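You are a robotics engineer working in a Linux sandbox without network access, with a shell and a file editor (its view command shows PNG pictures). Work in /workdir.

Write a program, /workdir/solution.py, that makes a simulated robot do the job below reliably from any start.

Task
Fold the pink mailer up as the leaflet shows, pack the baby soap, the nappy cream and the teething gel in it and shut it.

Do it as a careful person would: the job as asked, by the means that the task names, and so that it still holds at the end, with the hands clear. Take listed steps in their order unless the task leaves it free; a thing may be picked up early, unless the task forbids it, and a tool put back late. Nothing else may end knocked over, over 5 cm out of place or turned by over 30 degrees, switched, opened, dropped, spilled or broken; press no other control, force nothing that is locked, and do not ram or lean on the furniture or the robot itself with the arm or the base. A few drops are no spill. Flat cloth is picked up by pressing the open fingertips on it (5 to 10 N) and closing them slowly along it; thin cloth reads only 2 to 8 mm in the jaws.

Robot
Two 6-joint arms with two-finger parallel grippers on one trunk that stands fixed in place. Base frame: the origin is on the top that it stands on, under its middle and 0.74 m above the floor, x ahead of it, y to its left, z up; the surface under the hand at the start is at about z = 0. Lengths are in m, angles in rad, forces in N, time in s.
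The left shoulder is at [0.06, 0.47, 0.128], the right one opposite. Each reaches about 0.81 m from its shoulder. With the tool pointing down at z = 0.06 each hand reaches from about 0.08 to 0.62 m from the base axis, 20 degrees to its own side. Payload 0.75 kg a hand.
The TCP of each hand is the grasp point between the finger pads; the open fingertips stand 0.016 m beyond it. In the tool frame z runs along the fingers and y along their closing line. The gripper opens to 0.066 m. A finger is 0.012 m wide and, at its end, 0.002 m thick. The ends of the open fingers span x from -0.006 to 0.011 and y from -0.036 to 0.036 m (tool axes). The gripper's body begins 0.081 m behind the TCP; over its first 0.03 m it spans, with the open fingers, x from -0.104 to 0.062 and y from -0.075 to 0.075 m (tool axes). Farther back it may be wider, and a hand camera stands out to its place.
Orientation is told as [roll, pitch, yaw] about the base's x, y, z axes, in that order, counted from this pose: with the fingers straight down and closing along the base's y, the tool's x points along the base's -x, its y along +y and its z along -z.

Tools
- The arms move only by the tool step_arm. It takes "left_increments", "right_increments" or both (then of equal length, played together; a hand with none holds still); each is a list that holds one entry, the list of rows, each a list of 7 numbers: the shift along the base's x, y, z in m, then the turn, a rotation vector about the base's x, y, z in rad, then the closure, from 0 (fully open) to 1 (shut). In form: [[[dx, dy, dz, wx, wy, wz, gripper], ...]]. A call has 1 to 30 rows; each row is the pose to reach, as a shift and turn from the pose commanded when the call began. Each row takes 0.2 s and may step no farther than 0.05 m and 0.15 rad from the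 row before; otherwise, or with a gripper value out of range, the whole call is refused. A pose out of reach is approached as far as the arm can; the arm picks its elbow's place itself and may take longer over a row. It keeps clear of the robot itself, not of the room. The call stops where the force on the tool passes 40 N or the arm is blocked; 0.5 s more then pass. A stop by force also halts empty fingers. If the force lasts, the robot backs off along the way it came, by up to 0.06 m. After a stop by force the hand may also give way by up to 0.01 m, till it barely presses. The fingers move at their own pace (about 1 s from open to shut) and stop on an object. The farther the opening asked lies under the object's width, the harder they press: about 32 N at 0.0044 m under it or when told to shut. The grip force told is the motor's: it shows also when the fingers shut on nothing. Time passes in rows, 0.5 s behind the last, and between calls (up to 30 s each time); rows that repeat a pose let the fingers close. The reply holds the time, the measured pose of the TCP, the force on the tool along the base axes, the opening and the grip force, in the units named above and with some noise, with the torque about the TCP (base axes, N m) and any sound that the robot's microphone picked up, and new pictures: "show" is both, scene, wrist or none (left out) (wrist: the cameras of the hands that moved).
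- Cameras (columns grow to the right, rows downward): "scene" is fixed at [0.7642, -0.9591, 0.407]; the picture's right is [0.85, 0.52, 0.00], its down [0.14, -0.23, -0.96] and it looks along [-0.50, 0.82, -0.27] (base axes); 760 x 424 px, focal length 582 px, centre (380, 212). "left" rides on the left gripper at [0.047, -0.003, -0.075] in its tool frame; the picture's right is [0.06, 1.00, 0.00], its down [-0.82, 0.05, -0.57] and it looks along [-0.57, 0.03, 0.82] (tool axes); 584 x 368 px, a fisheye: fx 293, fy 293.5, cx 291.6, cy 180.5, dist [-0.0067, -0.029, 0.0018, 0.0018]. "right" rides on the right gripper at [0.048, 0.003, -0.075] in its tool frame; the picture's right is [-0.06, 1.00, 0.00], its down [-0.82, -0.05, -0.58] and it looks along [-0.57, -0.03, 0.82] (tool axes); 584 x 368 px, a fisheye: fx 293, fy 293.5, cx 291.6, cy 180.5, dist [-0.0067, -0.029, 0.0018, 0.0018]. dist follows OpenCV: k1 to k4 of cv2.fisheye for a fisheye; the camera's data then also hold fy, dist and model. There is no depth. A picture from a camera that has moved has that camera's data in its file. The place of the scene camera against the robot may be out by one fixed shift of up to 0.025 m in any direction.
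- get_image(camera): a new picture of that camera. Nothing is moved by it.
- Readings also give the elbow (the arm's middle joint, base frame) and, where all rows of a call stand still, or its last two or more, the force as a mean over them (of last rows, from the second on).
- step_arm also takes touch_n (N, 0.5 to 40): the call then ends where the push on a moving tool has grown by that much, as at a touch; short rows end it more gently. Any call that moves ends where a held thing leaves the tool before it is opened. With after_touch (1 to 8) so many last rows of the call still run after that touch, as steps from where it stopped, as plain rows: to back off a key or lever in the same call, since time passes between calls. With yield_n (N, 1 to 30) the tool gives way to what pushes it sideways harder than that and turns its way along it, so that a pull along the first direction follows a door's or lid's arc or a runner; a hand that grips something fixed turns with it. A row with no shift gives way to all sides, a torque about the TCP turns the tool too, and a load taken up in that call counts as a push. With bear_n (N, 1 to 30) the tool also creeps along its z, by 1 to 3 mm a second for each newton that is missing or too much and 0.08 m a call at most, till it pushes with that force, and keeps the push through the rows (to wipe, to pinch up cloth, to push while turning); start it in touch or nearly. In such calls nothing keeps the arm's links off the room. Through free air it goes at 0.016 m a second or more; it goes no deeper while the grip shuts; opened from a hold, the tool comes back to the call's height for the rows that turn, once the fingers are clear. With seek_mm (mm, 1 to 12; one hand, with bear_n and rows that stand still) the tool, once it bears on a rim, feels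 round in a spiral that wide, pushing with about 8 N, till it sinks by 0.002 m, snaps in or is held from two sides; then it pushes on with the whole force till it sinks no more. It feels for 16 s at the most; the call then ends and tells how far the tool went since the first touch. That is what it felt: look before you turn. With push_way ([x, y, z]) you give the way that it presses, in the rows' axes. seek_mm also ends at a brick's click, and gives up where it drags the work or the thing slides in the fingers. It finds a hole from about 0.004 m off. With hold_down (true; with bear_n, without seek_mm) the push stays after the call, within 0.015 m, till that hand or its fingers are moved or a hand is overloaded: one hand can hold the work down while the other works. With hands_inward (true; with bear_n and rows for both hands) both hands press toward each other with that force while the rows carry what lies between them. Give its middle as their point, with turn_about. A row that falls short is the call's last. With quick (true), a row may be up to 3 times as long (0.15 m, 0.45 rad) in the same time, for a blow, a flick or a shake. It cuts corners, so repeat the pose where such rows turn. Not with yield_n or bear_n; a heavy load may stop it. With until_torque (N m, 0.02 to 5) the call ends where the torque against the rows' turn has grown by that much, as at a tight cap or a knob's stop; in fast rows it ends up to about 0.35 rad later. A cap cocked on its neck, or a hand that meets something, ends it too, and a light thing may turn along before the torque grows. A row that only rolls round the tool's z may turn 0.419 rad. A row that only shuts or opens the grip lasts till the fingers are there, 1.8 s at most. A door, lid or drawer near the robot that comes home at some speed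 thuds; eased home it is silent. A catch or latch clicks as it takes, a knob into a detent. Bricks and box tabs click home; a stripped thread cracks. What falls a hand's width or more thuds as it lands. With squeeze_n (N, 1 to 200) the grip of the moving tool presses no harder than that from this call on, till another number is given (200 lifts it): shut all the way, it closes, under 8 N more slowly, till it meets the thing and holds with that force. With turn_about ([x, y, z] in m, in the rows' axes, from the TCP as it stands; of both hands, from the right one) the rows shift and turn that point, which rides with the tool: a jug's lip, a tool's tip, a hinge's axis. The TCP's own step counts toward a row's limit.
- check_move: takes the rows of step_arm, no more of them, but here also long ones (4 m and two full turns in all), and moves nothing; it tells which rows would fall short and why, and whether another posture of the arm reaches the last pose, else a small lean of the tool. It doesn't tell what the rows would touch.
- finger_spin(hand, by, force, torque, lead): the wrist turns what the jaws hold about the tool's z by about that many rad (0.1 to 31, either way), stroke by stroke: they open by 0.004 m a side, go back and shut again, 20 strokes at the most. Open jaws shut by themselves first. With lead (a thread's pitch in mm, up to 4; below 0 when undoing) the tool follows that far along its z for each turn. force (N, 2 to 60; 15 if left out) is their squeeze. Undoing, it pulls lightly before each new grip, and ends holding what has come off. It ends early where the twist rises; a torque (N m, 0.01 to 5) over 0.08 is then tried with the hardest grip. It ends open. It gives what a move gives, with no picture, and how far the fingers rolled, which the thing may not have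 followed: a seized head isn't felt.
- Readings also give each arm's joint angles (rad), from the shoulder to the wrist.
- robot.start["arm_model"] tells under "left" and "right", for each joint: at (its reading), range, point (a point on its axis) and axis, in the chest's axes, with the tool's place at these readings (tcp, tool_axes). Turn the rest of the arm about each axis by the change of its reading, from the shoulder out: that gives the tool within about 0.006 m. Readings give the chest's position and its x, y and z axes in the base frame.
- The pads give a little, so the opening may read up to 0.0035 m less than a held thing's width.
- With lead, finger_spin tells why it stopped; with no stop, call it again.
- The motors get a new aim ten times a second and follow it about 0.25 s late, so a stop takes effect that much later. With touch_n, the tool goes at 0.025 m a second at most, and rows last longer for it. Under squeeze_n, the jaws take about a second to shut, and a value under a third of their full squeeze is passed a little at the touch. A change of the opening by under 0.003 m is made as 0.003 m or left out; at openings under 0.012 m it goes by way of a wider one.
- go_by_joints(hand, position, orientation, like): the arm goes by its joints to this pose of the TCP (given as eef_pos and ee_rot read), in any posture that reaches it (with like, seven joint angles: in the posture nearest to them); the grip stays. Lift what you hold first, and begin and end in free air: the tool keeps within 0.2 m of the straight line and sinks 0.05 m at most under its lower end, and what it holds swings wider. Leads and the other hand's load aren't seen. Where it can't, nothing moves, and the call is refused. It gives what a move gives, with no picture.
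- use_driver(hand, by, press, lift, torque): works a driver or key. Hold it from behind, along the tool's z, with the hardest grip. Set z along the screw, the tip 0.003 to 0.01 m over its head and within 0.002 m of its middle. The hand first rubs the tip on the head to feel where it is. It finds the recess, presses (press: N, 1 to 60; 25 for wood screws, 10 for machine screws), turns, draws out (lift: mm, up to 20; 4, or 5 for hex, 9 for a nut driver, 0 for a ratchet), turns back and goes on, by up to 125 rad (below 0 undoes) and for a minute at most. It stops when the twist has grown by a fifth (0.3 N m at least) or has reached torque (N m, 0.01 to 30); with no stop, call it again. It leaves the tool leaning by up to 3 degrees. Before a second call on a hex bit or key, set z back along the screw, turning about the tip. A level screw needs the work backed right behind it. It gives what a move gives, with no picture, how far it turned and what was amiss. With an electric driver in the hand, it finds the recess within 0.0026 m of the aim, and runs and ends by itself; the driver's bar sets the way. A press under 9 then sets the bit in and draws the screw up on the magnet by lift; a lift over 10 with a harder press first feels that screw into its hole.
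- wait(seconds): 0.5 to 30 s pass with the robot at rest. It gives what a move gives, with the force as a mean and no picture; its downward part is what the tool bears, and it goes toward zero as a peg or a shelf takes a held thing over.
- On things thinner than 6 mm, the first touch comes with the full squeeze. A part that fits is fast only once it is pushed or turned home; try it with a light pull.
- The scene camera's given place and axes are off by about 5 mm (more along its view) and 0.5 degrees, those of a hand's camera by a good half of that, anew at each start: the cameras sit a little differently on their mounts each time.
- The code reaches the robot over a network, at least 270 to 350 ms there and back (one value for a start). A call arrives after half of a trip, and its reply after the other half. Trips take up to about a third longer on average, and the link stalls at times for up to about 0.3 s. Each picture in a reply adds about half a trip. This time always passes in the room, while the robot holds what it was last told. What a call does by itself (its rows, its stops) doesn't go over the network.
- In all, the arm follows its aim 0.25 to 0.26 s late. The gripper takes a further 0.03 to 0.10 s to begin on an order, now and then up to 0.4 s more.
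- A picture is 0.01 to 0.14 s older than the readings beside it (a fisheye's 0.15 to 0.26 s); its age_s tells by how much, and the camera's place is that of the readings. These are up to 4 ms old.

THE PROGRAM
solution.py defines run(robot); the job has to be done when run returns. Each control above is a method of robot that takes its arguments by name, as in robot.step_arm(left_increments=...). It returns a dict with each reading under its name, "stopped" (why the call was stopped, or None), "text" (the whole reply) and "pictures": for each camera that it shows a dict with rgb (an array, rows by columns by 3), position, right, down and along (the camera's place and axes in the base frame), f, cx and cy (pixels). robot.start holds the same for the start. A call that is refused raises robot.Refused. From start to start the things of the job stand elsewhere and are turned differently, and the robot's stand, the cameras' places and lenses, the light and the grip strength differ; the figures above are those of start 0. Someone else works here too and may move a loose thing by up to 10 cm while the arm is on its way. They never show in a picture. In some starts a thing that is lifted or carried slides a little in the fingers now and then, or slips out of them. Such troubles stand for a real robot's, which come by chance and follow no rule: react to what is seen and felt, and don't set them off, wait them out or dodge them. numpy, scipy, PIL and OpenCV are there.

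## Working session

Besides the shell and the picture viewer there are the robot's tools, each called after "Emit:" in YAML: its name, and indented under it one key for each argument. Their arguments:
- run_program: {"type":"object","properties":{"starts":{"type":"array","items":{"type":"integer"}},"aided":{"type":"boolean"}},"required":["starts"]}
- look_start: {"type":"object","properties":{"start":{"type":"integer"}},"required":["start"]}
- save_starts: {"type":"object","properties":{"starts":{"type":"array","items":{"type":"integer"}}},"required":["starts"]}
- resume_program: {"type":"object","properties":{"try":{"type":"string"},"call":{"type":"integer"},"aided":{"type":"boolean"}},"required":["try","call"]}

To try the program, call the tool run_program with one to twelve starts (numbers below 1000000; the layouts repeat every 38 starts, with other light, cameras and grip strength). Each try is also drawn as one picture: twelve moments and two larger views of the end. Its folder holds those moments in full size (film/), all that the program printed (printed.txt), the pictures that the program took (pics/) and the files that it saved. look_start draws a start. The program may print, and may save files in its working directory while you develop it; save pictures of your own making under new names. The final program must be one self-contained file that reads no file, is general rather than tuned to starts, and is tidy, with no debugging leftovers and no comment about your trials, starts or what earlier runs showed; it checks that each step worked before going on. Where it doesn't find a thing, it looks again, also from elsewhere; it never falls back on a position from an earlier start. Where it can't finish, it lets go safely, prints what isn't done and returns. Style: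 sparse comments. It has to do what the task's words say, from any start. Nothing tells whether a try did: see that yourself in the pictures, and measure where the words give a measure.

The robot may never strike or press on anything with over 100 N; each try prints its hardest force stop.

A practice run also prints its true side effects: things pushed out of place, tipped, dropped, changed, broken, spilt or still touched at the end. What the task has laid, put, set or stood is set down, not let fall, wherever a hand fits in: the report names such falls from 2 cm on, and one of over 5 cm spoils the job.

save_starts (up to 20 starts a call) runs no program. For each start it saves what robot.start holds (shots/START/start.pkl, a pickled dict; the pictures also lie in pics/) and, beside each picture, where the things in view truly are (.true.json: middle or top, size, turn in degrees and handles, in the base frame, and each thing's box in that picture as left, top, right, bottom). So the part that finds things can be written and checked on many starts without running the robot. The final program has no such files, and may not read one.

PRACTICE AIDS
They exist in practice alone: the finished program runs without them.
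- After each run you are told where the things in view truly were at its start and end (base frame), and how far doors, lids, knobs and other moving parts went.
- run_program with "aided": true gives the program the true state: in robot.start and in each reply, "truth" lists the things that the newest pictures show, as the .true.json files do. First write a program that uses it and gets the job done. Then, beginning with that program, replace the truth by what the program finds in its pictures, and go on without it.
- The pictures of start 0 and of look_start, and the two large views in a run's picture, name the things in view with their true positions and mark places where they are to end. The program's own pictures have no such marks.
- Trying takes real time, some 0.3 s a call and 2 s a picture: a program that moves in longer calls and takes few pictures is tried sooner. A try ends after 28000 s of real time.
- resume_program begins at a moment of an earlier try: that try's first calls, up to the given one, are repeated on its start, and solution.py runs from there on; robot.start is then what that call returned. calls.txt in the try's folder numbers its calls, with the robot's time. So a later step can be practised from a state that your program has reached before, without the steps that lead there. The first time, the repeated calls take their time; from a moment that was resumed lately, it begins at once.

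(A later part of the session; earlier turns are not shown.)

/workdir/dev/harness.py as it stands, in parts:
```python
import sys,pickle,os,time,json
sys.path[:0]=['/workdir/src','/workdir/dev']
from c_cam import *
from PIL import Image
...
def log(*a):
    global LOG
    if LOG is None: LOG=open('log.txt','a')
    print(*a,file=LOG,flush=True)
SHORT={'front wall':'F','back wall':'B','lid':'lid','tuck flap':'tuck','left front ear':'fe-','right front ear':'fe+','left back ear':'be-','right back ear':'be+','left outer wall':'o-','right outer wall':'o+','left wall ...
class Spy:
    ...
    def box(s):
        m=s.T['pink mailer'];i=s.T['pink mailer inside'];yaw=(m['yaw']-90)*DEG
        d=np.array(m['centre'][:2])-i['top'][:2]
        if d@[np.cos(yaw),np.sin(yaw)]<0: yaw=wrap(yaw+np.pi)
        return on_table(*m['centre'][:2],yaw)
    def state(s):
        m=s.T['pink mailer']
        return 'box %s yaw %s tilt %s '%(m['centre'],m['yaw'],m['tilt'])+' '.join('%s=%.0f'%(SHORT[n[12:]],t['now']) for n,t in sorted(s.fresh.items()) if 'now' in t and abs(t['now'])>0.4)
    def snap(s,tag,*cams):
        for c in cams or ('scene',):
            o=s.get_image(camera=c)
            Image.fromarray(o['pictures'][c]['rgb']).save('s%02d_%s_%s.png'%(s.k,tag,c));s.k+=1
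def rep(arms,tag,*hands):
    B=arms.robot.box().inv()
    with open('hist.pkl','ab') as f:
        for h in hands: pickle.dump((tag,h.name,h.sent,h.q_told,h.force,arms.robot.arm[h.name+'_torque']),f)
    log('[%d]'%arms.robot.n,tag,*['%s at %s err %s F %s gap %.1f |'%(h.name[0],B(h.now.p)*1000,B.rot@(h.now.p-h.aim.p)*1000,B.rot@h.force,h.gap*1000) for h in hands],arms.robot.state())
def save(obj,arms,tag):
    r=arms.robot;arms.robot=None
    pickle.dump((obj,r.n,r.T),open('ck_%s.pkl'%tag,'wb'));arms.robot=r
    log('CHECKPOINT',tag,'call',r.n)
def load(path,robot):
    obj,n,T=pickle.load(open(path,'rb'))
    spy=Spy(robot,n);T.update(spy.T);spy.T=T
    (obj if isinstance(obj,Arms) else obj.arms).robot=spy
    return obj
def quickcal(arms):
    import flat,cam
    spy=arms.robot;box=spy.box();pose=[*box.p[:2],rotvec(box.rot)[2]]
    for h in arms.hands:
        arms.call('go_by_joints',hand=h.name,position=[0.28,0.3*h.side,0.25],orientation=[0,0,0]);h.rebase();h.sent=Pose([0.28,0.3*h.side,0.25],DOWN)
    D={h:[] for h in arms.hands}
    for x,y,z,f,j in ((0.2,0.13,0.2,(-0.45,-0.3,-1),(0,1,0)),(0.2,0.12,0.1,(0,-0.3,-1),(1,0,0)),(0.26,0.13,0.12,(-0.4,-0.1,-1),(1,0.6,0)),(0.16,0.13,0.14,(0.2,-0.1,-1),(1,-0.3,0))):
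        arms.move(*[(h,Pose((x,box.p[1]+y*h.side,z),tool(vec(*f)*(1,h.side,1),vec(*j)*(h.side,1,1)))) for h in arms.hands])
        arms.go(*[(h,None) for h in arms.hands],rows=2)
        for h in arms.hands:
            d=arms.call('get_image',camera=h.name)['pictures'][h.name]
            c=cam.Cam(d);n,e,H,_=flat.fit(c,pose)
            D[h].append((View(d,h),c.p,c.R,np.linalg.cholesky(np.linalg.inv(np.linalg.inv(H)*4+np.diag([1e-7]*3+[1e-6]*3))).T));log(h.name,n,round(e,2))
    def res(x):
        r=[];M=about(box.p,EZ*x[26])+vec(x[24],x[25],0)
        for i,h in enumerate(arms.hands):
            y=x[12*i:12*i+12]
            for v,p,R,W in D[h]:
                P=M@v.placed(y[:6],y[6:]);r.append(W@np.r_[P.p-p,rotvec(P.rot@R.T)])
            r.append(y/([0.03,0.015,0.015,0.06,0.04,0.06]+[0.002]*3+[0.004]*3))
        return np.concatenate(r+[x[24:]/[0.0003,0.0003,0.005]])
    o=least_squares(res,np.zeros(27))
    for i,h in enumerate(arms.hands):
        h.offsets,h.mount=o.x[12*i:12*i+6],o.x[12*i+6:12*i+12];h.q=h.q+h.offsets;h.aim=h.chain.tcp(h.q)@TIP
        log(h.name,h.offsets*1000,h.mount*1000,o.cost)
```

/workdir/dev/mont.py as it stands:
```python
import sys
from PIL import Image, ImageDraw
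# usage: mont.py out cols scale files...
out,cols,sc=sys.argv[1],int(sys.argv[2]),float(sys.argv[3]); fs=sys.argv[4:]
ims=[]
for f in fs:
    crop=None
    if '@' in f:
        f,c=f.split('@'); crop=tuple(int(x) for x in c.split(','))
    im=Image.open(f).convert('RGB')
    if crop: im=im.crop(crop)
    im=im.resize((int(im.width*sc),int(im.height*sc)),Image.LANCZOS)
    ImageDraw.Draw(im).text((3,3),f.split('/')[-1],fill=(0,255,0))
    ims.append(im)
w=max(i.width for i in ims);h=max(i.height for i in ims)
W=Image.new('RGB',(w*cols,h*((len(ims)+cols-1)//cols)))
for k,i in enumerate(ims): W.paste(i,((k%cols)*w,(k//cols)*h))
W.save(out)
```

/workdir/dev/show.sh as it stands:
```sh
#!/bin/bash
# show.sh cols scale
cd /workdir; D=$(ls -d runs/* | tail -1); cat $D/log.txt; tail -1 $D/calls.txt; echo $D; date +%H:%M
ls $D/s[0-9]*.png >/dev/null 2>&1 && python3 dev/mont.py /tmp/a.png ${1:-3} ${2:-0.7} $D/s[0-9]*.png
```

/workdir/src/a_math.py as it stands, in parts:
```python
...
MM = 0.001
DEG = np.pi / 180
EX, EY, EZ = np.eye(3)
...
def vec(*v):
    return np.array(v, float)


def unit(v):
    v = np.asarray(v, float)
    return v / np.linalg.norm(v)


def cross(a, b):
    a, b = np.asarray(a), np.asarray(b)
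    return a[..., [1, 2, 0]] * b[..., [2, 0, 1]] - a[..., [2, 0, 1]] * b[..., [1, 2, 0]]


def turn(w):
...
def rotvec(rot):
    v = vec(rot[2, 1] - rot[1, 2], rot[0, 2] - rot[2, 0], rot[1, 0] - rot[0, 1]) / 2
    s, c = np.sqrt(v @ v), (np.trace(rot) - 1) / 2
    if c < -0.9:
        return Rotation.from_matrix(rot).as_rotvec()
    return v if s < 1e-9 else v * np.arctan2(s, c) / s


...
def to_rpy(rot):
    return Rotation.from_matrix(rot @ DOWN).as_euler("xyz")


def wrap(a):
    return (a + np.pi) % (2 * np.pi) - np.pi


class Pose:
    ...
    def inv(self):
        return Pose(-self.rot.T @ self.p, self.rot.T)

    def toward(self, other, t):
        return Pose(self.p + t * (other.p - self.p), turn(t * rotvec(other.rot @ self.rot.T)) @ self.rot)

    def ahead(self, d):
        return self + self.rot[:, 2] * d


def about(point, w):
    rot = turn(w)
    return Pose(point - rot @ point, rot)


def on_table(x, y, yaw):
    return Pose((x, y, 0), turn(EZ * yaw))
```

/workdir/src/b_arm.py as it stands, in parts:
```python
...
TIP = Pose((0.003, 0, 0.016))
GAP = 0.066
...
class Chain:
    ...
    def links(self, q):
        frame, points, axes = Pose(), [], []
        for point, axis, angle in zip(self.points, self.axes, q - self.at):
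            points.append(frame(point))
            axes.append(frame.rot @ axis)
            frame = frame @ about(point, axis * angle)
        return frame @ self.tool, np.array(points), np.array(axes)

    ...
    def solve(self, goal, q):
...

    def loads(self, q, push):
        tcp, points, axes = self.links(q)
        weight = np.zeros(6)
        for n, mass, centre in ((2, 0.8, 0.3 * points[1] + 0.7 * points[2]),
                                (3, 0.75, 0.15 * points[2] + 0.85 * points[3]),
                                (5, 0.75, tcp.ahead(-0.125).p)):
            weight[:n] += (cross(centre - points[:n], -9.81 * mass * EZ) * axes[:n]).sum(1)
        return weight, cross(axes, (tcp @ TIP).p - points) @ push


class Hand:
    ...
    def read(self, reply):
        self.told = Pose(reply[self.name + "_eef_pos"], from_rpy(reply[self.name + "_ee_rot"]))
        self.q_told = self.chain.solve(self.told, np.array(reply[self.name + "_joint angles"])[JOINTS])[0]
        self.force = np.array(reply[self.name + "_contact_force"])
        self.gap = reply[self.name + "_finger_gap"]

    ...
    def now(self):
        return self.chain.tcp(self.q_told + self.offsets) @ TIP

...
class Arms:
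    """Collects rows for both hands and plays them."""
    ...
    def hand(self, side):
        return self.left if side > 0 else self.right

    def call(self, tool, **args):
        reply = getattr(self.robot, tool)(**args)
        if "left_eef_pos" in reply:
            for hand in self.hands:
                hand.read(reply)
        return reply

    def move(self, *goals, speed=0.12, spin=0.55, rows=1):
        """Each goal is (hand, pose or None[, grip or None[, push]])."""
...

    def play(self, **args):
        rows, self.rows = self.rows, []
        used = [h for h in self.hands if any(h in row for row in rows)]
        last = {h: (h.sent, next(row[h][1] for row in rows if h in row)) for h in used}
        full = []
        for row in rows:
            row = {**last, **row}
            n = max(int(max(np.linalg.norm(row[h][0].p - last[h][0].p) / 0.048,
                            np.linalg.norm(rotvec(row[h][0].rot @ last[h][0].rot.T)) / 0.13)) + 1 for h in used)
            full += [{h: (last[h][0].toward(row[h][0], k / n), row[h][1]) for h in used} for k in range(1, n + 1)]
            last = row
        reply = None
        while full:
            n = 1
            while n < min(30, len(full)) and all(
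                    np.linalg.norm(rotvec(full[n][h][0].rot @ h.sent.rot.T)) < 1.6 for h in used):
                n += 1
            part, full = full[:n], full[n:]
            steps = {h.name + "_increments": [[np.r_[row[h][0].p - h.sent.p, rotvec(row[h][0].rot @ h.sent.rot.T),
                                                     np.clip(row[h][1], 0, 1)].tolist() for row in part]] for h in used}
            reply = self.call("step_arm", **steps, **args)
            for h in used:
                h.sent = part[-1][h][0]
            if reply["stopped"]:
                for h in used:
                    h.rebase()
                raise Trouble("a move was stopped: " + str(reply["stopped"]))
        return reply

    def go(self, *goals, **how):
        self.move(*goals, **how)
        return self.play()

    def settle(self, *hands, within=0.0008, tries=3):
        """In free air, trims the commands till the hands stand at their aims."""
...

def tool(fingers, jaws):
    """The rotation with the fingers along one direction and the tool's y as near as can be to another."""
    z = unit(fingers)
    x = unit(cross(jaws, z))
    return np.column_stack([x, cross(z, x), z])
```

Emit:
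resume_program:
  try: "009_start19"
  call: 101
  aided: true

```text
start 19: the program ran to its end; ended at 287 s after 26 calls; force stops 0; side effects: gift box is still touched; picture: runs/010_start19/film.png
truly, at the start (base frame, m): pink mailer middle [0.192, -0.014, 0.002], turned 110.0 degrees; baby soap middle [0.185, 0.296, 0.014], turned 98.0 degrees; pink mailer inside top [0.189, -0.015, 0.003], turned 110.0 degrees; nappy cream middle [0.104, 0.284, 0.014], turned 98.0 degrees; teething gel middle [0.025, 0.273, 0.013], turned 98.0 degrees; pink mailer front wall middle [0.274, 0.016, 0.002], turned to 0.0 degrees (shut 90.0, open 0.0); pink mailer left front ear middle [0.314, -0.097, 0.002], turned to -0.0 degrees (shut 90.0, open 0.0); pink mailer right front ear middle [0.232, 0.128, 0.002], turned to -0.0 degrees (shut 90.0, open 0.0); pink mailer left outer wall middle [0.237, -0.135, 0.002], turned to -0.0 degrees (shut 90.0, open 0.0); pink mailer left wall top middle [0.248, -0.167, 0.002], turned to 0.0 degrees (shut 90.0, open 0.0); pink mailer right outer wall middle [0.148, 0.107, 0.002], turned to -0.0 degrees (shut 90.0, open 0.0); pink mailer back wall middle [0.111, -0.044, 0.002], turned to -0.0 degrees (shut 90.0, open 0.0); pink mailer left inner wall middle [0.26, -0.198, 0.002], turned to 0.0 degrees (shut 90.0, open 0.0); pink mailer right wall top middle [0.137, 0.139, 0.002], turned to 0.0 degrees (shut 90.0, open 0.0); pink mailer left back ear middle [0.153, -0.156, 0.002], turned to 0.0 degrees (shut 90.0, open 0.0); pink mailer right back ear middle [0.071, 0.069, 0.002], turned to 0.0 degrees (shut 90.0, open 0.0)
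truly, at the end (base frame, m): pink mailer middle [0.232, 0.011, 0.002], turned 114.0 degrees; baby soap middle [0.185, 0.303, 0.014], turned 100.0 degrees; pink mailer inside top [0.228, 0.009, 0.003], turned 114.0 degrees; nappy cream middle [0.104, 0.289, 0.014], turned 100.0 degrees; teething gel middle [0.026, 0.276, 0.013], turned 100.0 degrees; pink mailer left inner wall middle [0.31, -0.169, 0.002], turned to -0.2 degrees (shut 90.0, open 0.0); pink mailer left wall top middle [0.297, -0.138, 0.002], turned to -0.4 degrees (shut 90.0, open 0.0); pink mailer left outer wall middle [0.283, -0.107, 0.002], turned to 0.4 degrees (shut 90.0, open 0.0); pink mailer right outer wall middle [0.18, 0.129, 0.002], turned to 0.1 degrees (shut 90.0, open 0.0); pink mailer back wall middle [0.152, -0.024, 0.002], turned to 0.0 degrees (shut 90.0, open 0.0); pink mailer front wall middle [0.311, 0.046, 0.002], turned to 0.1 degrees (shut 90.0, open 0.0); pink mailer right back ear middle [0.106, 0.087, 0.002], turned to 0.0 degrees (shut 90.0, open 0.0); pink mailer right front ear middle [0.263, 0.155, 0.002], turned to 0.0 degrees (shut 90.0, open 0.0); pink mailer left back ear middle [0.201, -0.133, 0.002], turned to 0.0 degrees (shut 90.0, open 0.0); pink mailer left front ear middle [0.358, -0.065, 0.002], turned to 0.0 degrees (shut 90.0, open 0.0); pink mailer right wall top middle [0.167, 0.16, 0.002], turned to 0.2 degrees (shut 90.0, open 0.0)
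truly, parts that move: pink mailer front wall turns from 90 (shut) to 0 (open) degrees: 0 at the start, 0 to 0.1 on the way, 0.1 at the end; pink mailer left front ear turns from 90 (shut) to 0 (open) degrees: -0 at the start, -0 to -0 on the way, 0 at the end; pink mailer right front ear turns from 90 (shut) to 0 (open) degrees: -0 at the start, -0 to -0 on the way, 0 at the end; pink mailer left outer wall turns from 90 (shut) to 0 (open) degrees: -0 at the start, -0 to 5.2 on the way, 0.4 at the end; pink mailer left wall top turns from 90 (shut) to 0 (open) degrees: 0 at the start, -0.4 to 11.1 on the way, -0.4 at the end; pink mailer right outer wall turns from 90 (shut) to 0 (open) degrees: -0 at the start, -0 to 0.2 on the way, 0.1 at the end; pink mailer back wall turns from 90 (shut) to 0 (open) degrees: -0 at the start, -0 to -0 on the way, 0 at the end; pink mailer left inner wall turns from 90 (shut) to 0 (open) degrees: 0 at the start, -0.3 to 10.7 on the way, -0.2 at the end
```

```bash
cd /workdir && dev/show.sh | sed 's/at .* F/F/; s/gap.*tilt//'
```

```text
[103] released r F [-1.4  0.3 -0.1]  0 o-=0
[104] under r F [-0.5 -0.6  0.2]  0 o-=0
[105] 30 r F [ 0.6  0.5 -2.1]  0 o-=0
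[106] rel r F [0.1 0.7 0.3]  0 o-=0
[107] 60 r F [-0.  -0.5 -2.4]  0 o-=0
[108] rel r F [ 0.1 -0.2  0.3]  0 o-=0
[109] 90 r F [-2.2 -1.7  1.1]  0 o-=0
[110] rel r F [ 2.7  0.6 -0.6]  0 o-=0
[111] wait3 r F [ 2.1  0.6 -1.3]  0 o-=0
[112] wait20 r F [ 1.  -0.2  0.3]  0 o-=0
[113] 110 r F [-2.  -1.   1.3]  0 o-=0
[114] held r F [-0.9 -0.9  0.7]  0 o-=0
[115] rel r F [ 2.5  0.8 -1.3]  0 o-=0
[116] wait3 r F [ 1.8  1.1 -1.6]  0 o-=0
[117] wait20 r F [ 0.6 -0.4 -0.1]  0 
[118] 130 r F [-2.1 -0.9  0.6]  0 
[119] rel r F [ 2.   0.3 -0.7]  0 
[120] wait3 r F [ 1.2  0.1 -1.6]  0 
[121] wait20 r F [ 0.5  0.6 -1. ]  0 
[122] 150 r F [-1.1 -0.5  0.8]  0 
[123] rel r F [ 2.8  0.5 -1.4]  0 
[124] wait3 r F [ 2.6  0.2 -1.8]  0 
[125] wait20 r F [ 0.5 -0.  -1. ]  0 
CHECKPOINT lift call 127
127 286.7 s get_image
runs/010_start19
08:42
```

View /tmp/a.png

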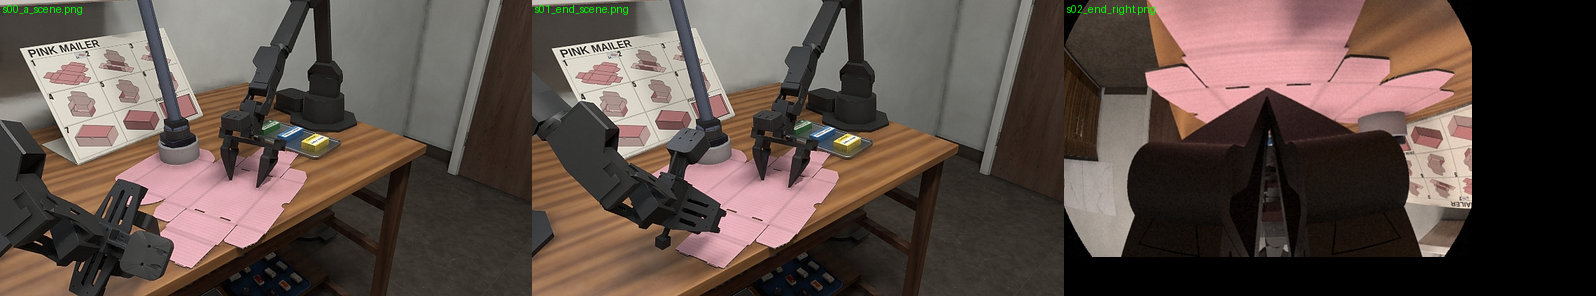

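```bash
cd /workdir && cat > solution.py <<'EOF'
import sys; sys.path[:0]=['/workdir/src','/workdir/dev']
from harness import *
def run(robot):
    A=load('/workdir/runs/009_start19/ck_lift.pkl',robot);spy=A.robot;L,R=A.hands
    B=spy.box()
    P=lambda x,y,z,f=(0,0,-1),j=(-1,0,0):B@Pose(vec(x,y,z)*MM,tool(f,j))
    Q=lambda y,z,f=(0,1.0,-1):P(0,y,z,f,(0,1,0))@Pose((0,0.0165,0))
    F=lambda y,z:B.rot@vec(0,y,z)
    for a,r in ((20,121),(25,119),(30,117),(40,114),(50,112),(60,110),(70,108)):
        c,s=np.cos(a*DEG),np.sin(a*DEG)
        A.go((R,Q(-98-r*c,1+r*s),None,F(4*c,-4*s)),speed=0.03)
        rep(A,'lift',R)
    spy.snap('a')
    A.go((R,R.aim+B.rot@vec(0,-0.1,0.03)),speed=0.05);spy.snap('a');rep(A,'released',R)
    o=spy.T['pink mailer left outer wall']['now']
    if o<15: return
    Q=lambda r,a,f=(0,1,-1):P(0,-98-r*np.cos(a*DEG)-4*np.sin(a*DEG),1.5+r*np.sin(a*DEG)-4*np.cos(a*DEG),f)
    A.move((R,Q(160,25),1));A.move((R,Q(150,5)));A.move((R,Q(90,8)));A.play();rep(A,'under',R)
    for a in (20,30,40,50,60,70,80,90): A.move((R,Q(80,a)))
    A.play();rep(A,'60',R)
    A.go((R,Q(120,20)));rep(A,'rel',R)
    for top in (90,110,130,150):
        A.move((R,Q(50,30)))
        for a in range(40,top+1,10): A.move((R,Q(45,a)),speed=0.06)
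        A.play();rep(A,str(top),R)
        if top==110:
            A.call('wait',seconds=10);rep(A,'held',R)
        A.move((R,Q(55,top-50)));A.go((R,Q(90,30)));rep(A,'rel',R)
        A.call('wait',seconds=20);rep(A,'wait20',R)
    spy.snap('end','scene','right')
    save(A,A,'lift')
EOF
```

```text
(no output)
```

Emit:
resume_program:
  try: "009_start19"
  call: 101
  aided: true

```text
start 19: the program ran to its end; ended at 157 s after 10 calls; force stops 0; side effects: gift box is still touched; picture: runs/011_start19/film.png
truly, at the start (base frame, m): pink mailer middle [0.192, -0.014, 0.002], turned 110.0 degrees; baby soap middle [0.185, 0.296, 0.014], turned 98.0 degrees; pink mailer inside top [0.189, -0.015, 0.003], turned 110.0 degrees; nappy cream middle [0.104, 0.284, 0.014], turned 98.0 degrees; teething gel middle [0.025, 0.273, 0.013], turned 98.0 degrees; pink mailer front wall middle [0.274, 0.016, 0.002], turned to 0.0 degrees (shut 90.0, open 0.0); pink mailer left front ear middle [0.314, -0.097, 0.002], turned to -0.0 degrees (shut 90.0, open 0.0); pink mailer right front ear middle [0.232, 0.128, 0.002], turned to -0.0 degrees (shut 90.0, open 0.0); pink mailer left outer wall middle [0.237, -0.135, 0.002], turned to -0.0 degrees (shut 90.0, open 0.0); pink mailer left wall top middle [0.248, -0.167, 0.002], turned to 0.0 degrees (shut 90.0, open 0.0); pink mailer right outer wall middle [0.148, 0.107, 0.002], turned to -0.0 degrees (shut 90.0, open 0.0); pink mailer back wall middle [0.111, -0.044, 0.002], turned to -0.0 degrees (shut 90.0, open 0.0); pink mailer left inner wall middle [0.26, -0.198, 0.002], turned to 0.0 degrees (shut 90.0, open 0.0); pink mailer right wall top middle [0.137, 0.139, 0.002], turned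 to 0.0 degrees (shut 90.0, open 0.0); pink mailer left back ear middle [0.153, -0.156, 0.002], turned to 0.0 degrees (shut 90.0, open 0.0); pink mailer right back ear middle [0.071, 0.069, 0.002], turned to 0.0 degrees (shut 90.0, open 0.0)
truly, at the end (base frame, m): pink mailer middle [0.232, 0.011, 0.002], turned 114.0 degrees; baby soap middle [0.185, 0.303, 0.014], turned 100.0 degrees; pink mailer inside top [0.228, 0.009, 0.003], turned 114.0 degrees; nappy cream middle [0.104, 0.289, 0.014], turned 100.0 degrees; teething gel middle [0.026, 0.276, 0.013], turned 100.0 degrees; pink mailer right outer wall middle [0.18, 0.129, 0.002], turned to 0.1 degrees (shut 90.0, open 0.0); pink mailer back wall middle [0.152, -0.024, 0.002], turned to 0.0 degrees (shut 90.0, open 0.0); pink mailer front wall middle [0.311, 0.046, 0.002], turned to 0.1 degrees (shut 90.0, open 0.0); pink mailer right back ear middle [0.106, 0.087, 0.002], turned to 0.0 degrees (shut 90.0, open 0.0); pink mailer right front ear middle [0.263, 0.155, 0.002], turned to 0.0 degrees (shut 90.0, open 0.0); pink mailer right wall top middle [0.167, 0.16, 0.002], turned to 0.2 degrees (shut 90.0, open 0.0); pink mailer left inner wall middle [0.31, -0.168, 0.009], turned to -1.6 degrees (shut 90.0, open 0.0); pink mailer right inner wall middle [0.154, 0.191, 0.002], turned to 0.2 degrees (shut 90.0, open 0.0); pink mailer left outer wall middle [0.283, -0.107, 0.002], turned to 0.2 degrees (shut 90.0, open 0.0); pink mailer left wall top middle [0.297, -0.138, 0.003], turned to 13.2 degrees (shut 90.0, open 0.0); pink mailer lid middle [0.074, -0.058, 0.002], turned to -0.0 degrees (shut 90.0, open 0.0)
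truly, parts that move: pink mailer front wall turns from 90 (shut) to 0 (open) degrees: 0 at the start, 0 to 0.1 on the way, 0.1 at the end; pink mailer left front ear turns from 90 (shut) to 0 (open) degrees: -0 at the start, -0 to -0 on the way, 0 at the end; pink mailer right front ear turns from 90 (shut) to 0 (open) degrees: -0 at the start, -0 to -0 on the way, 0 at the end; pink mailer left outer wall turns from 90 (shut) to 0 (open) degrees: -0 at the start, -0 to 11.2 on the way, 0.2 at the end; pink mailer left wall top turns from 90 (shut) to 0 (open) degrees: 0 at the start, 0 to 39.5 on the way, 13.2 at the end; pink mailer right outer wall turns from 90 (shut) to 0 (open) degrees: -0 at the start, -0 to 0.1 on the way, 0.1 at the end; pink mailer back wall turns from 90 (shut) to 0 (open) degrees: -0 at the start, -0 to -0 on the way, 0 at the end; pink mailer left inner wall turns from 90 (shut) to 0 (open) degrees: 0 at the start, -1.6 to 14.7 on the way, -1.6 at the end
```

```bash
cd /workdir && dev/show.sh | sed 's/at .* F /F/; s/gap.*tilt//'
```

```text
[102] lift r F[-2.6 -5.2 -0.9]  0 i-=12 o-=6 t-=13
[103] lift r F[-2.5 -5.8  0. ]  0 i-=15 o-=8 t-=17
[104] lift r F[-0.8 -2.7 -1.7]  0 i-=15 o-=8 t-=28
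[105] lift r F[ 0.8 -2.  -0.9]  0 i-=15 o-=11 t-=40
[106] lift r F[ 1.1  0.1 -1. ]  0 i-=-2 t-=13
[107] lift r F[ 0.6 -0.8 -1.4]  0 i-=-2 t-=13
[108] lift r F[-1.7 -1.1  0. ]  0 i-=-2 t-=13
[111] released r F[-0.4 -0.2 -1.3]  0 i-=-2 t-=13
111 156.5 s get_image
runs/011_start19
08:43
```

```bash
cd /workdir && cat > src/d_box.py <<'EOF'
from c_cam import *
#--
# The die line in mm. x runs from the lid to the front wall; "+" and "-" tell the sign of y.
def mirrored(half):
    return half + [(x, -y) for x, y in reversed(half) if y]


def die_line():
    """name: (parent, a point of the crease, the way from the crease into the panel, outline)"""
    notch = [(106, 0), (107, 4.5), (109.3, 8), (113, 10.4), (117, 11)]
    round_end = [(-263, 83), (-270, 81.6), (-276, 77.7), (-280, 72), (-281, 65)]
    ear = [(59.3, 95), (116, 95), (114.4, 121), (99, 146.3), (63, 146.3), (59.5, 142.5)]
    wing = [(-120, 87), (-125.6, 104), (-134.5, 116.3), (-149.5, 128.8), (-166, 138.4), (-202.3, 138.4), (-220, 87)]
    parts = {
        "floor": (None, (0, 0), (1, 0), mirrored([(56.5, 98.3), (-56.5, 98.3)])),
        "front": ("floor", (56.5, 0), (1, 0), mirrored(notch + [(117, 95), (56.5, 95)])),
        "back": ("floor", (-56.5, 0), (-1, 0), mirrored([(-56.5, 95), (-117.6, 95), (-117.6, 87)])),
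        "lid": ("back", (-117.6, 0), (-1, 0), mirrored([(-117.6, 87), (-220, 87), (-227.4, 87)])),
        "tuck": ("lid", (-227.4, 0), (-1, 0), mirrored([(-227.4, 83)] + round_end)),
    }
    for s, k in (("+", 1), ("-", -1)):
        for name, parent, crease, outline in (
                ("front ear", "front", (88, 95), ear),
                ("back ear", "back", (-88, 95), [(-x, y) for x, y in ear]),
                ("wing", "lid", (-184, 87), wing),
                ("outer", "floor", (0, 98.3), [(58, 98.3), (58, 159.3), (-58, 159.3), (-58, 98.3)]),
                ("top", "outer" + s, (0, 159.3), [(54, 159.3), (54, 166.1), (-54, 166.1), (-54, 159.3)]),
                ("inner", "top" + s, (0, 166.1), [(54, 166.1), (51, 224), (-51, 224), (-54, 166.1)])):
            parts[name + s] = (parent, (crease[0], k * crease[1]), (0, k), [(x, k * y) for x, y in outline])
    return parts


class Panel:
    def __init__(self, parent, crease, way, outline):
        self.parent = parent
        self.crease = vec(*crease, 1.5) * MM
        self.way = vec(*way, 0)
        self.axis = cross(self.way, EZ)
        outline = np.array([(x, y, 1.5) for x, y in outline]) * MM
        self.outline = outline if cross(outline, np.roll(outline, -1, 0))[:, 2].sum() > 0 else outline[::-1]


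PANELS = {name: Panel(*data) for name, data in die_line().items()}
SIGN = {1: "+", -1: "-"}


class Mailer:
    """Where the mailer lies and how far each crease is bent, in degrees."""

    def __init__(self, pose, bend=None):
        self.pose = pose
        self.bend = {**dict.fromkeys(PANELS, 0.0), **(bend or {})}

    def bent(self, bend):
        return Mailer(self.pose, {**self.bend, **bend})

    def frame(self, name):
        panel = PANELS[name]
        if panel.parent is None:
            return self.pose
        return self.frame(panel.parent) @ about(panel.crease, panel.axis * self.bend[name] * DEG)

    def spot(self, name, angle, out, along=0.0, inside=0.0):
        """A point of a panel bent so far, the way out from its crease and the normal of its inner face."""
        panel, frame = PANELS[name], self.bent({name: angle}).frame(name)
        point = panel.crease + (panel.way * out + np.abs(panel.axis) * along + EZ * inside) * MM
        return frame(point), frame.rot @ panel.way, frame.rot[:, 2]

    def at(self, x, y, z):
        return self.pose(vec(x, y, z) * MM)

    def way(self, x, y, z):
        return self.pose.rot @ vec(x, y, z)

    def tool(self, fingers, camera):
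        return self.pose.rot @ tool(fingers, camera)
EOF
python3 - <<'EOF'
s=open('/workdir/src/b_arm.py').read()
i=s.index('def tool(')
s=s[:i]+'''def tool(fingers, camera):
    """The rotation with the fingers along one direction and the hand's camera toward another."""
    z = unit(fingers)
    y = unit(cross(z, camera))
    return np.column_stack([cross(y, z), y, z])
'''
s=s.replace('''    def loads(self''','''    def posture(self, goal):
        """The joints for a pose, elbow up and wrist bent down."""
        wrist = goal.ahead(-0.2).p - self.points[1]
        q = vec(np.arctan2(wrist[1], wrist[0]) * self.axes[0, 2], 0, 1.6, 0, 1.3, 0)
        for _ in range(2):
            tcp = self.tcp(q)
            swing = cross(tcp.rot[:, 2], goal.rot[:, 2])
            swing *= np.arctan2(np.linalg.norm(swing), tcp.rot[:, 2] @ goal.rot[:, 2]) / (np.linalg.norm(swing) + 1e-12)
            q = self.solve(Pose(goal.p, turn(swing) @ tcp.rot), q * vec(1, 1, 1, 1, 1, 0))[0]
        tcp, _, axes = self.links(q)
        q[5] = wrap(q[5] + rotvec(goal.rot @ tcp.rot.T) @ axes[5])
        return self.solve(goal, q)

    def loads(self''')
s=s.replace('''    def play(self''','''    def travel(self, *goals, speed=0.16):
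        """Like move, but the tools turn the way round that the joints allow."""
        ends = [(g[0], g[0].aim, g[1], g[0].q, g[0].chain.posture(g[1] @ TIP.inv())[0]) for g in goals]
        n = int(max(np.abs(q1 - q0).max() for *_, q0, q1 in ends) / 0.7) + 1
        for t in np.arange(1, n) / n:
            self.move(*[(h, Pose(a.toward(b, t).p, h.chain.tcp(q0 + t * (q1 - q0)).rot)) for h, a, b, q0, q1 in ends],
                      speed=speed)
        self.move(*goals, speed=speed)

    def play(self''')
open('/workdir/src/b_arm.py','w').write(s)
s=open('/workdir/dev/harness.py').read()
s=s.replace('from c_cam import *','from d_box import *')
s=s.replace('tool(vec(*f)*(1,h.side,1),vec(*j)*(h.side,1,1))','tool(vec(*f)*(1,h.side,1),cross(vec(*j)*(h.side,1,1),vec(*f)*(1,h.side,1)))')
s=s.replace('''        return on_table(*m['centre'][:2],yaw)
''','''        P=[(np.zeros(2),m['centre'][:2])]
        for n,l in (('left outer wall',(0,-.0983)),('right outer wall',(0,.0983)),('front wall',(.0565,0)),('back wall',(-.0565,0))):
            if 'pink mailer '+n in s.fresh: P.append((np.array(l),s.fresh['pink mailer '+n]['pivot'][:2]))
        o=least_squares(lambda x:np.r_[np.ravel([on_table(*x)(np.r_[l,0])[:2]-p for l,p in P]),(x[2]-yaw)*0.057],[*m['centre'][:2],yaw])
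        return on_table(*o.x)
''')
s=s.replace("'%s at %s err %s F %s gap %.1f |'%(h.name[0],B(h.now.p)*1000,B.rot@(h.now.p-h.aim.p)*1000,B.rot@h.force,h.gap*1000)","'%s@%s e%s F%s g%.1f |'%(h.name[0],fm(B(h.now.p)*1000),fm(B.rot@(h.now.p-h.aim.p)*1000,1),fm(B.rot@h.force),h.gap*1000)")
s=s.replace("def rep(","def fm(v,d=0): return '('+','.join('%.*f'%(d,round(x,d)+0) for x in v)+')'\ndef rep(")
s=s.replace("'box %s yaw %s tilt %s '%(m['centre'],m['yaw'],m['tilt'])","'box%s y%.1f t%s '%(fm(np.array(m['centre'])*1000),rotvec(s.box().rot)[2]/DEG,m['tilt'])")
open('/workdir/dev/harness.py','w').write(s)
EOF
cat > dev/fake.py <<'EOF'
"""Kinematic stand-in for the robot: checks reach and row limits offline."""
import sys; sys.path[:0]=['/workdir/src','/workdir/dev']
from harness import *
import harness
class Fake:
    class Refused(Exception): pass
    def __init__(s,arms,T):
        s.sent={h.name:h.sent for h in arms.hands};s.q={h.name:h.q_told for h in arms.hands};s.ch={h.name:h.chain for h in arms.hands}
        s.g={h.name:h.grip for h in arms.hands};s.T=T;s.t=0;s.start=s.reply()
    def reply(s):
        o={'stopped':None,'text':'','clock':s.t,'truth':list(s.T.values())}
        for n,q in s.q.items():
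            P=s.ch[n].tcp(q);o.update({n+'_eef_pos':P.p,n+'_ee_rot':to_rpy(P.rot),n+'_joint angles':np.insert(q,2,0),n+'_contact_force':[0,0,0],n+'_torque':[0,0,0],n+'_finger_gap':GAP*(1-s.g[n])})
        return o
    def step_arm(s,**k):
        for n in s.q:
            if n+'_increments' in k:
                a=s.sent[n];worst=0;m5=9
                for r in k[n+'_increments'][0]:
                    P=Pose(a.p+r[:3],turn(r[3:6])@a.rot);q,e=s.ch[n].solve(P,s.q[n]);worst=max(worst,abs(q-s.q[n]).max());s.q[n]=q;s.g[n]=r[6];m5=min(m5,abs(q[4]))
                    if e>0.002: log('FAKE short',n,P.p*1000,fm(q,2))
                if worst>0.35 or m5<0.2: log('FAKE fast/singular',n,round(worst,2),round(m5,2),fm(q,2))
                s.sent[n]=P
        return s.reply()
    def wait(s,**k): return s.reply()
    def get_image(s,camera): return {'text':'','truth':list(s.T.values()),'pictures':{camera:{'rgb':np.zeros((4,4,3),np.uint8)}}}
EOF
cat > src/f_job.py <<'EOF'
from d_box import *
#--
def touching(point, normal, rot, gap=0.0):
    """The hand's pose with the foremost corner of a fingertip, seen along the normal, at the point's level."""
    across, along = rot[:, 0] @ normal, rot[:, 1] @ normal
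    return Pose(point - rot[:, 1] * np.sign(along) * gap / 2 - normal * (5.5 * abs(across) + 2 * abs(along)) * MM, rot)


def steps(a, b, step=10):
    return np.linspace(a, b, int(np.ceil(abs(b - a) / step)) + 1)[1:]


class Job:
    def __init__(self, robot):
        self.arms = Arms(robot)
        self.left, self.right = self.arms.hands
        self.box = None

    def note(self, tag, *hands):
        pass

    def press(self, *spots, force=10):
        """Sets hands down on the card; each spot is (hand, pose, grip)."""
        arms = self.arms
        arms.travel(*[(h, pose.ahead(-0.09), grip) for h, pose, grip in spots])
        arms.move(*[(h, pose + 6 * MM * EZ) for h, pose, _ in spots])
        arms.go(*[(h, pose, None, -force * EZ) for h, pose, _ in spots], rows=4)

    def withdraw(self, *hands, by=0.09):
        self.arms.move(*[(h, h.now + 5 * MM * EZ) for h in hands], rows=3)
        self.arms.move(*[(h, h.aim.ahead(-by)) for h in hands])

    def slide(self, goal, reach=110, x=0):
        arms, box = self.arms, self.box
        local = {h: vec(x, reach * h.side, 3) * MM for h in arms.hands}
        rot = {h: tool((0.1, -0.4 * h.side, -1), (0, h.side, 0)) for h in arms.hands}
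        self.press(*[(h, touching(box.pose(local[h]), -EZ, rot[h]), 1) for h in arms.hands], force=6)
        self.note("slide0", *arms.hands)
        n = int(max(np.linalg.norm(goal(p) - box.pose(p)) for p in local.values()) / 0.01) + 2
        for t in np.arange(1, n + 1) / n:
            goals = []
            for h in arms.hands:
                pose = touching(box.pose.toward(goal, t)(local[h]), -EZ, rot[h])
                goals.append((h, pose, None, 3.5 * unit(pose.p - h.aim.p) - 6 * EZ))
            arms.move(*goals)
        arms.play()
        self.note("slide1", *arms.hands)
        self.withdraw(*arms.hands)
        box.pose = goal

    def pry(self, hand, name, length, along, upto, radius=None, lean=40, force=9, camera=(-1, 0, 0)):
        """Lifts a flat panel by its edge, with one finger pushing against that edge."""
        arms, box = self.arms, self.box
        edge, out, _ = box.spot(name, 0, length, along)
        rot = tool(-out * np.sin(lean * DEG) - EZ * np.cos(lean * DEG), box.way(*camera))
        other = rot[:, 1] * np.sign(rot[2, 1]) * GAP / 4
        start = Pose(edge * (1, 1, 0) + out * 3 * MM + other, rot)
        arms.travel((hand, start + 0.06 * EZ, 0.5))
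        arms.move((hand, start + 6 * MM * EZ))
        arms.settle(hand)
        arms.move((hand, start), rows=3)
        arms.move((hand, start + (EZ - 5 * out) * MM, None, -4 * out - EZ), rows=4)
        arms.go((hand, None, None, -force * out - EZ), rows=3)
        self.note("pry", hand)
        for a in (3, 8, 15, 25, *steps(25, upto)):
            point, out, _ = box.spot(name, a, (radius or length) - 2, along)
            arms.go((hand, Pose(point + other, rot), None, -force * out), speed=0.03)
            self.note("pry%d" % a, hand)
        arms.go((hand, hand.aim + out * 0.015), rows=3)
        self.note("pried", hand)

    def sweep(self, hand, name, angles, out, along, rot, speed=0.05):
        for a in angles:
            point, _, normal = self.box.spot(name, a, out(a) if callable(out) else out, along, -1.5)
            self.arms.move((hand, touching(point, normal, rot(a) if callable(rot) else rot)), speed=speed)
EOF
cat >> dev/harness.py <<'EOF'
from f_job import *
Job.note=lambda s,tag,*h: (s.arms.play(),rep(s.arms,tag,*h))
def truth(J,*cams):
    J.arms.play();spy=J.arms.robot
    spy.snap('t',*cams)
    NAMES={'F':'front','B':'back','lid':'lid','tuck':'tuck','fe':'front ear','be':'back ear','o':'outer','t':'top','i':'inner','w':'wing'}
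    bend={}
    for n,t in spy.T.items():
        if 'now' in t:
            k=SHORT[n[12:]];bend[NAMES[k] if k in NAMES else NAMES[k[:-1]]+k[-1]]=t['now']
    J.box=Mailer(spy.box(),bend);rep(J.arms,'truth')
EOF
cat > dev/dry.py <<'EOF'
import sys,re,os; sys.path[:0]=['/workdir/src','/workdir/dev','/workdir']
from fake import *
import harness
ck=re.search(r"'(/workdir/runs/[^']*pkl)'",open('/workdir/solution.py').read()).group(1)
obj,n,T=pickle.load(open(ck,'rb'))
os.makedirs('/tmp/dry',exist_ok=True);os.chdir('/tmp/dry');harness.LOG=open('log.txt','w')
import solution
try: solution.run(Fake(obj if isinstance(obj,Arms) else obj.arms,T))
finally:
    L=open('log.txt').read().split('\n')
    for a,b in zip(L,L[1:]):
        if 'FAKE' in a: print(a,'| before',b[:30])
    print('resume',ck.split('/')[3],n,'last:',L[-2][:60] if len(L)>1 else '')
EOF
cat > solution.py <<'EOF'
import sys; sys.path[:0]=['/workdir/src','/workdir/dev']
from harness import *
def run(robot):
    A=load('/workdir/runs/005_start19/ck_cal.pkl',robot);spy=A.robot;L,R=A.hands
    J=Job.__new__(Job);J.arms=A;J.left,J.right=L,R
    truth(J)
    J.slide(on_table(0.337,-0.05,0),x=-15)
    g=J.box.pose;truth(J)
    if type(robot).__name__=='Fake': J.box.pose=g
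    b=J.box
    J.press((L,touching(b.at(-20,185,3),-EZ,b.tool((0,-0.4,-1),(0,1,0))),0.2),force=14)
    J.note('hold',L);save(J,A,'hold')
    rot=b.tool((-0.75,0.45,-0.5),(0,0,-1))
    A.travel((R,Pose(b.at(135,-50,60),rot),1));A.move((R,Pose(b.at(135,-50,-14),rot)));A.move((R,Pose(b.at(108,-50,-14),rot)))
    J.note('under',R)
    a0=0
    for top in (60,90,105,115):
        J.sweep(R,'front',steps(a0,top),50,-45,rot);J.note('F%d'%top,R)
        a0=top-45
        J.sweep(R,'front',steps(top,a0),50,-45,rot);J.note('rel',R)
    A.call('wait',seconds=20);J.note('wait')
    A.move((R,R.aim+b.way(0.03,0,0.03)));A.move((R,Pose(b.at(80,-190,120),rot)))
    spy.snap('f');save(J,A,'front')
    J.pry(R,'wing-',51.4,0,75,camera=(-1,0,0))
    spy.snap('w','scene','right');J.note('w',R)
    save(J,A,'wing')
EOF
python3 dev/dry.py
```

```text
resume 005_start19 16 last: CHECKPOINT hold call 22Traceback (most recent call last):
  File "/workdir/dev/dry.py", line 8, in <module>
    try: solution.run(Fake(obj if isinstance(obj,Arms) else obj.arms,T))
         ~~~~~~~~~~~~^^^^^^^^^^^^^^^^^^^^^^^^^^^^^^^^^^^^^^^^^^^^^^^^^^^
  File "/workdir/solution.py", line 14, in run
    A.travel((R,Pose(b.at(135,-50,60),rot),1));A.move((R,Pose(b.at(135,-50,-14),rot)));A.move((R,Pose(b.at(108,-50,-14),rot)))
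    ~~~~~~~~^^^^^^^^^^^^^^^^^^^^^^^^^^^^^^^^^^
  File "/workdir/src/b_arm.py", line 153, in travel
    self.move(*goals, speed=speed)
    ~~~~~~~~~^^^^^^^^^^^^^^^^^^^^^
  File "/workdir/src/b_arm.py", line 143, in move
    row[hand] = (hand.command(a.toward(b, t), push_a + t * (push_b - push_a)), hand.grip)
                 ~~~~~~~~~~~~^^^^^^^^^^^^^^^^^^^^^^^^^^^^^^^^^^^^^^^^^^^^^^^^
  File "/workdir/src/b_arm.py", line 101, in command
    raise Trouble(f"the {self.name} hand can't reach {aim.p.round(3)}")
a_math.Trouble: the right hand can't reach [ 0.5 -0.1  0.1]
```

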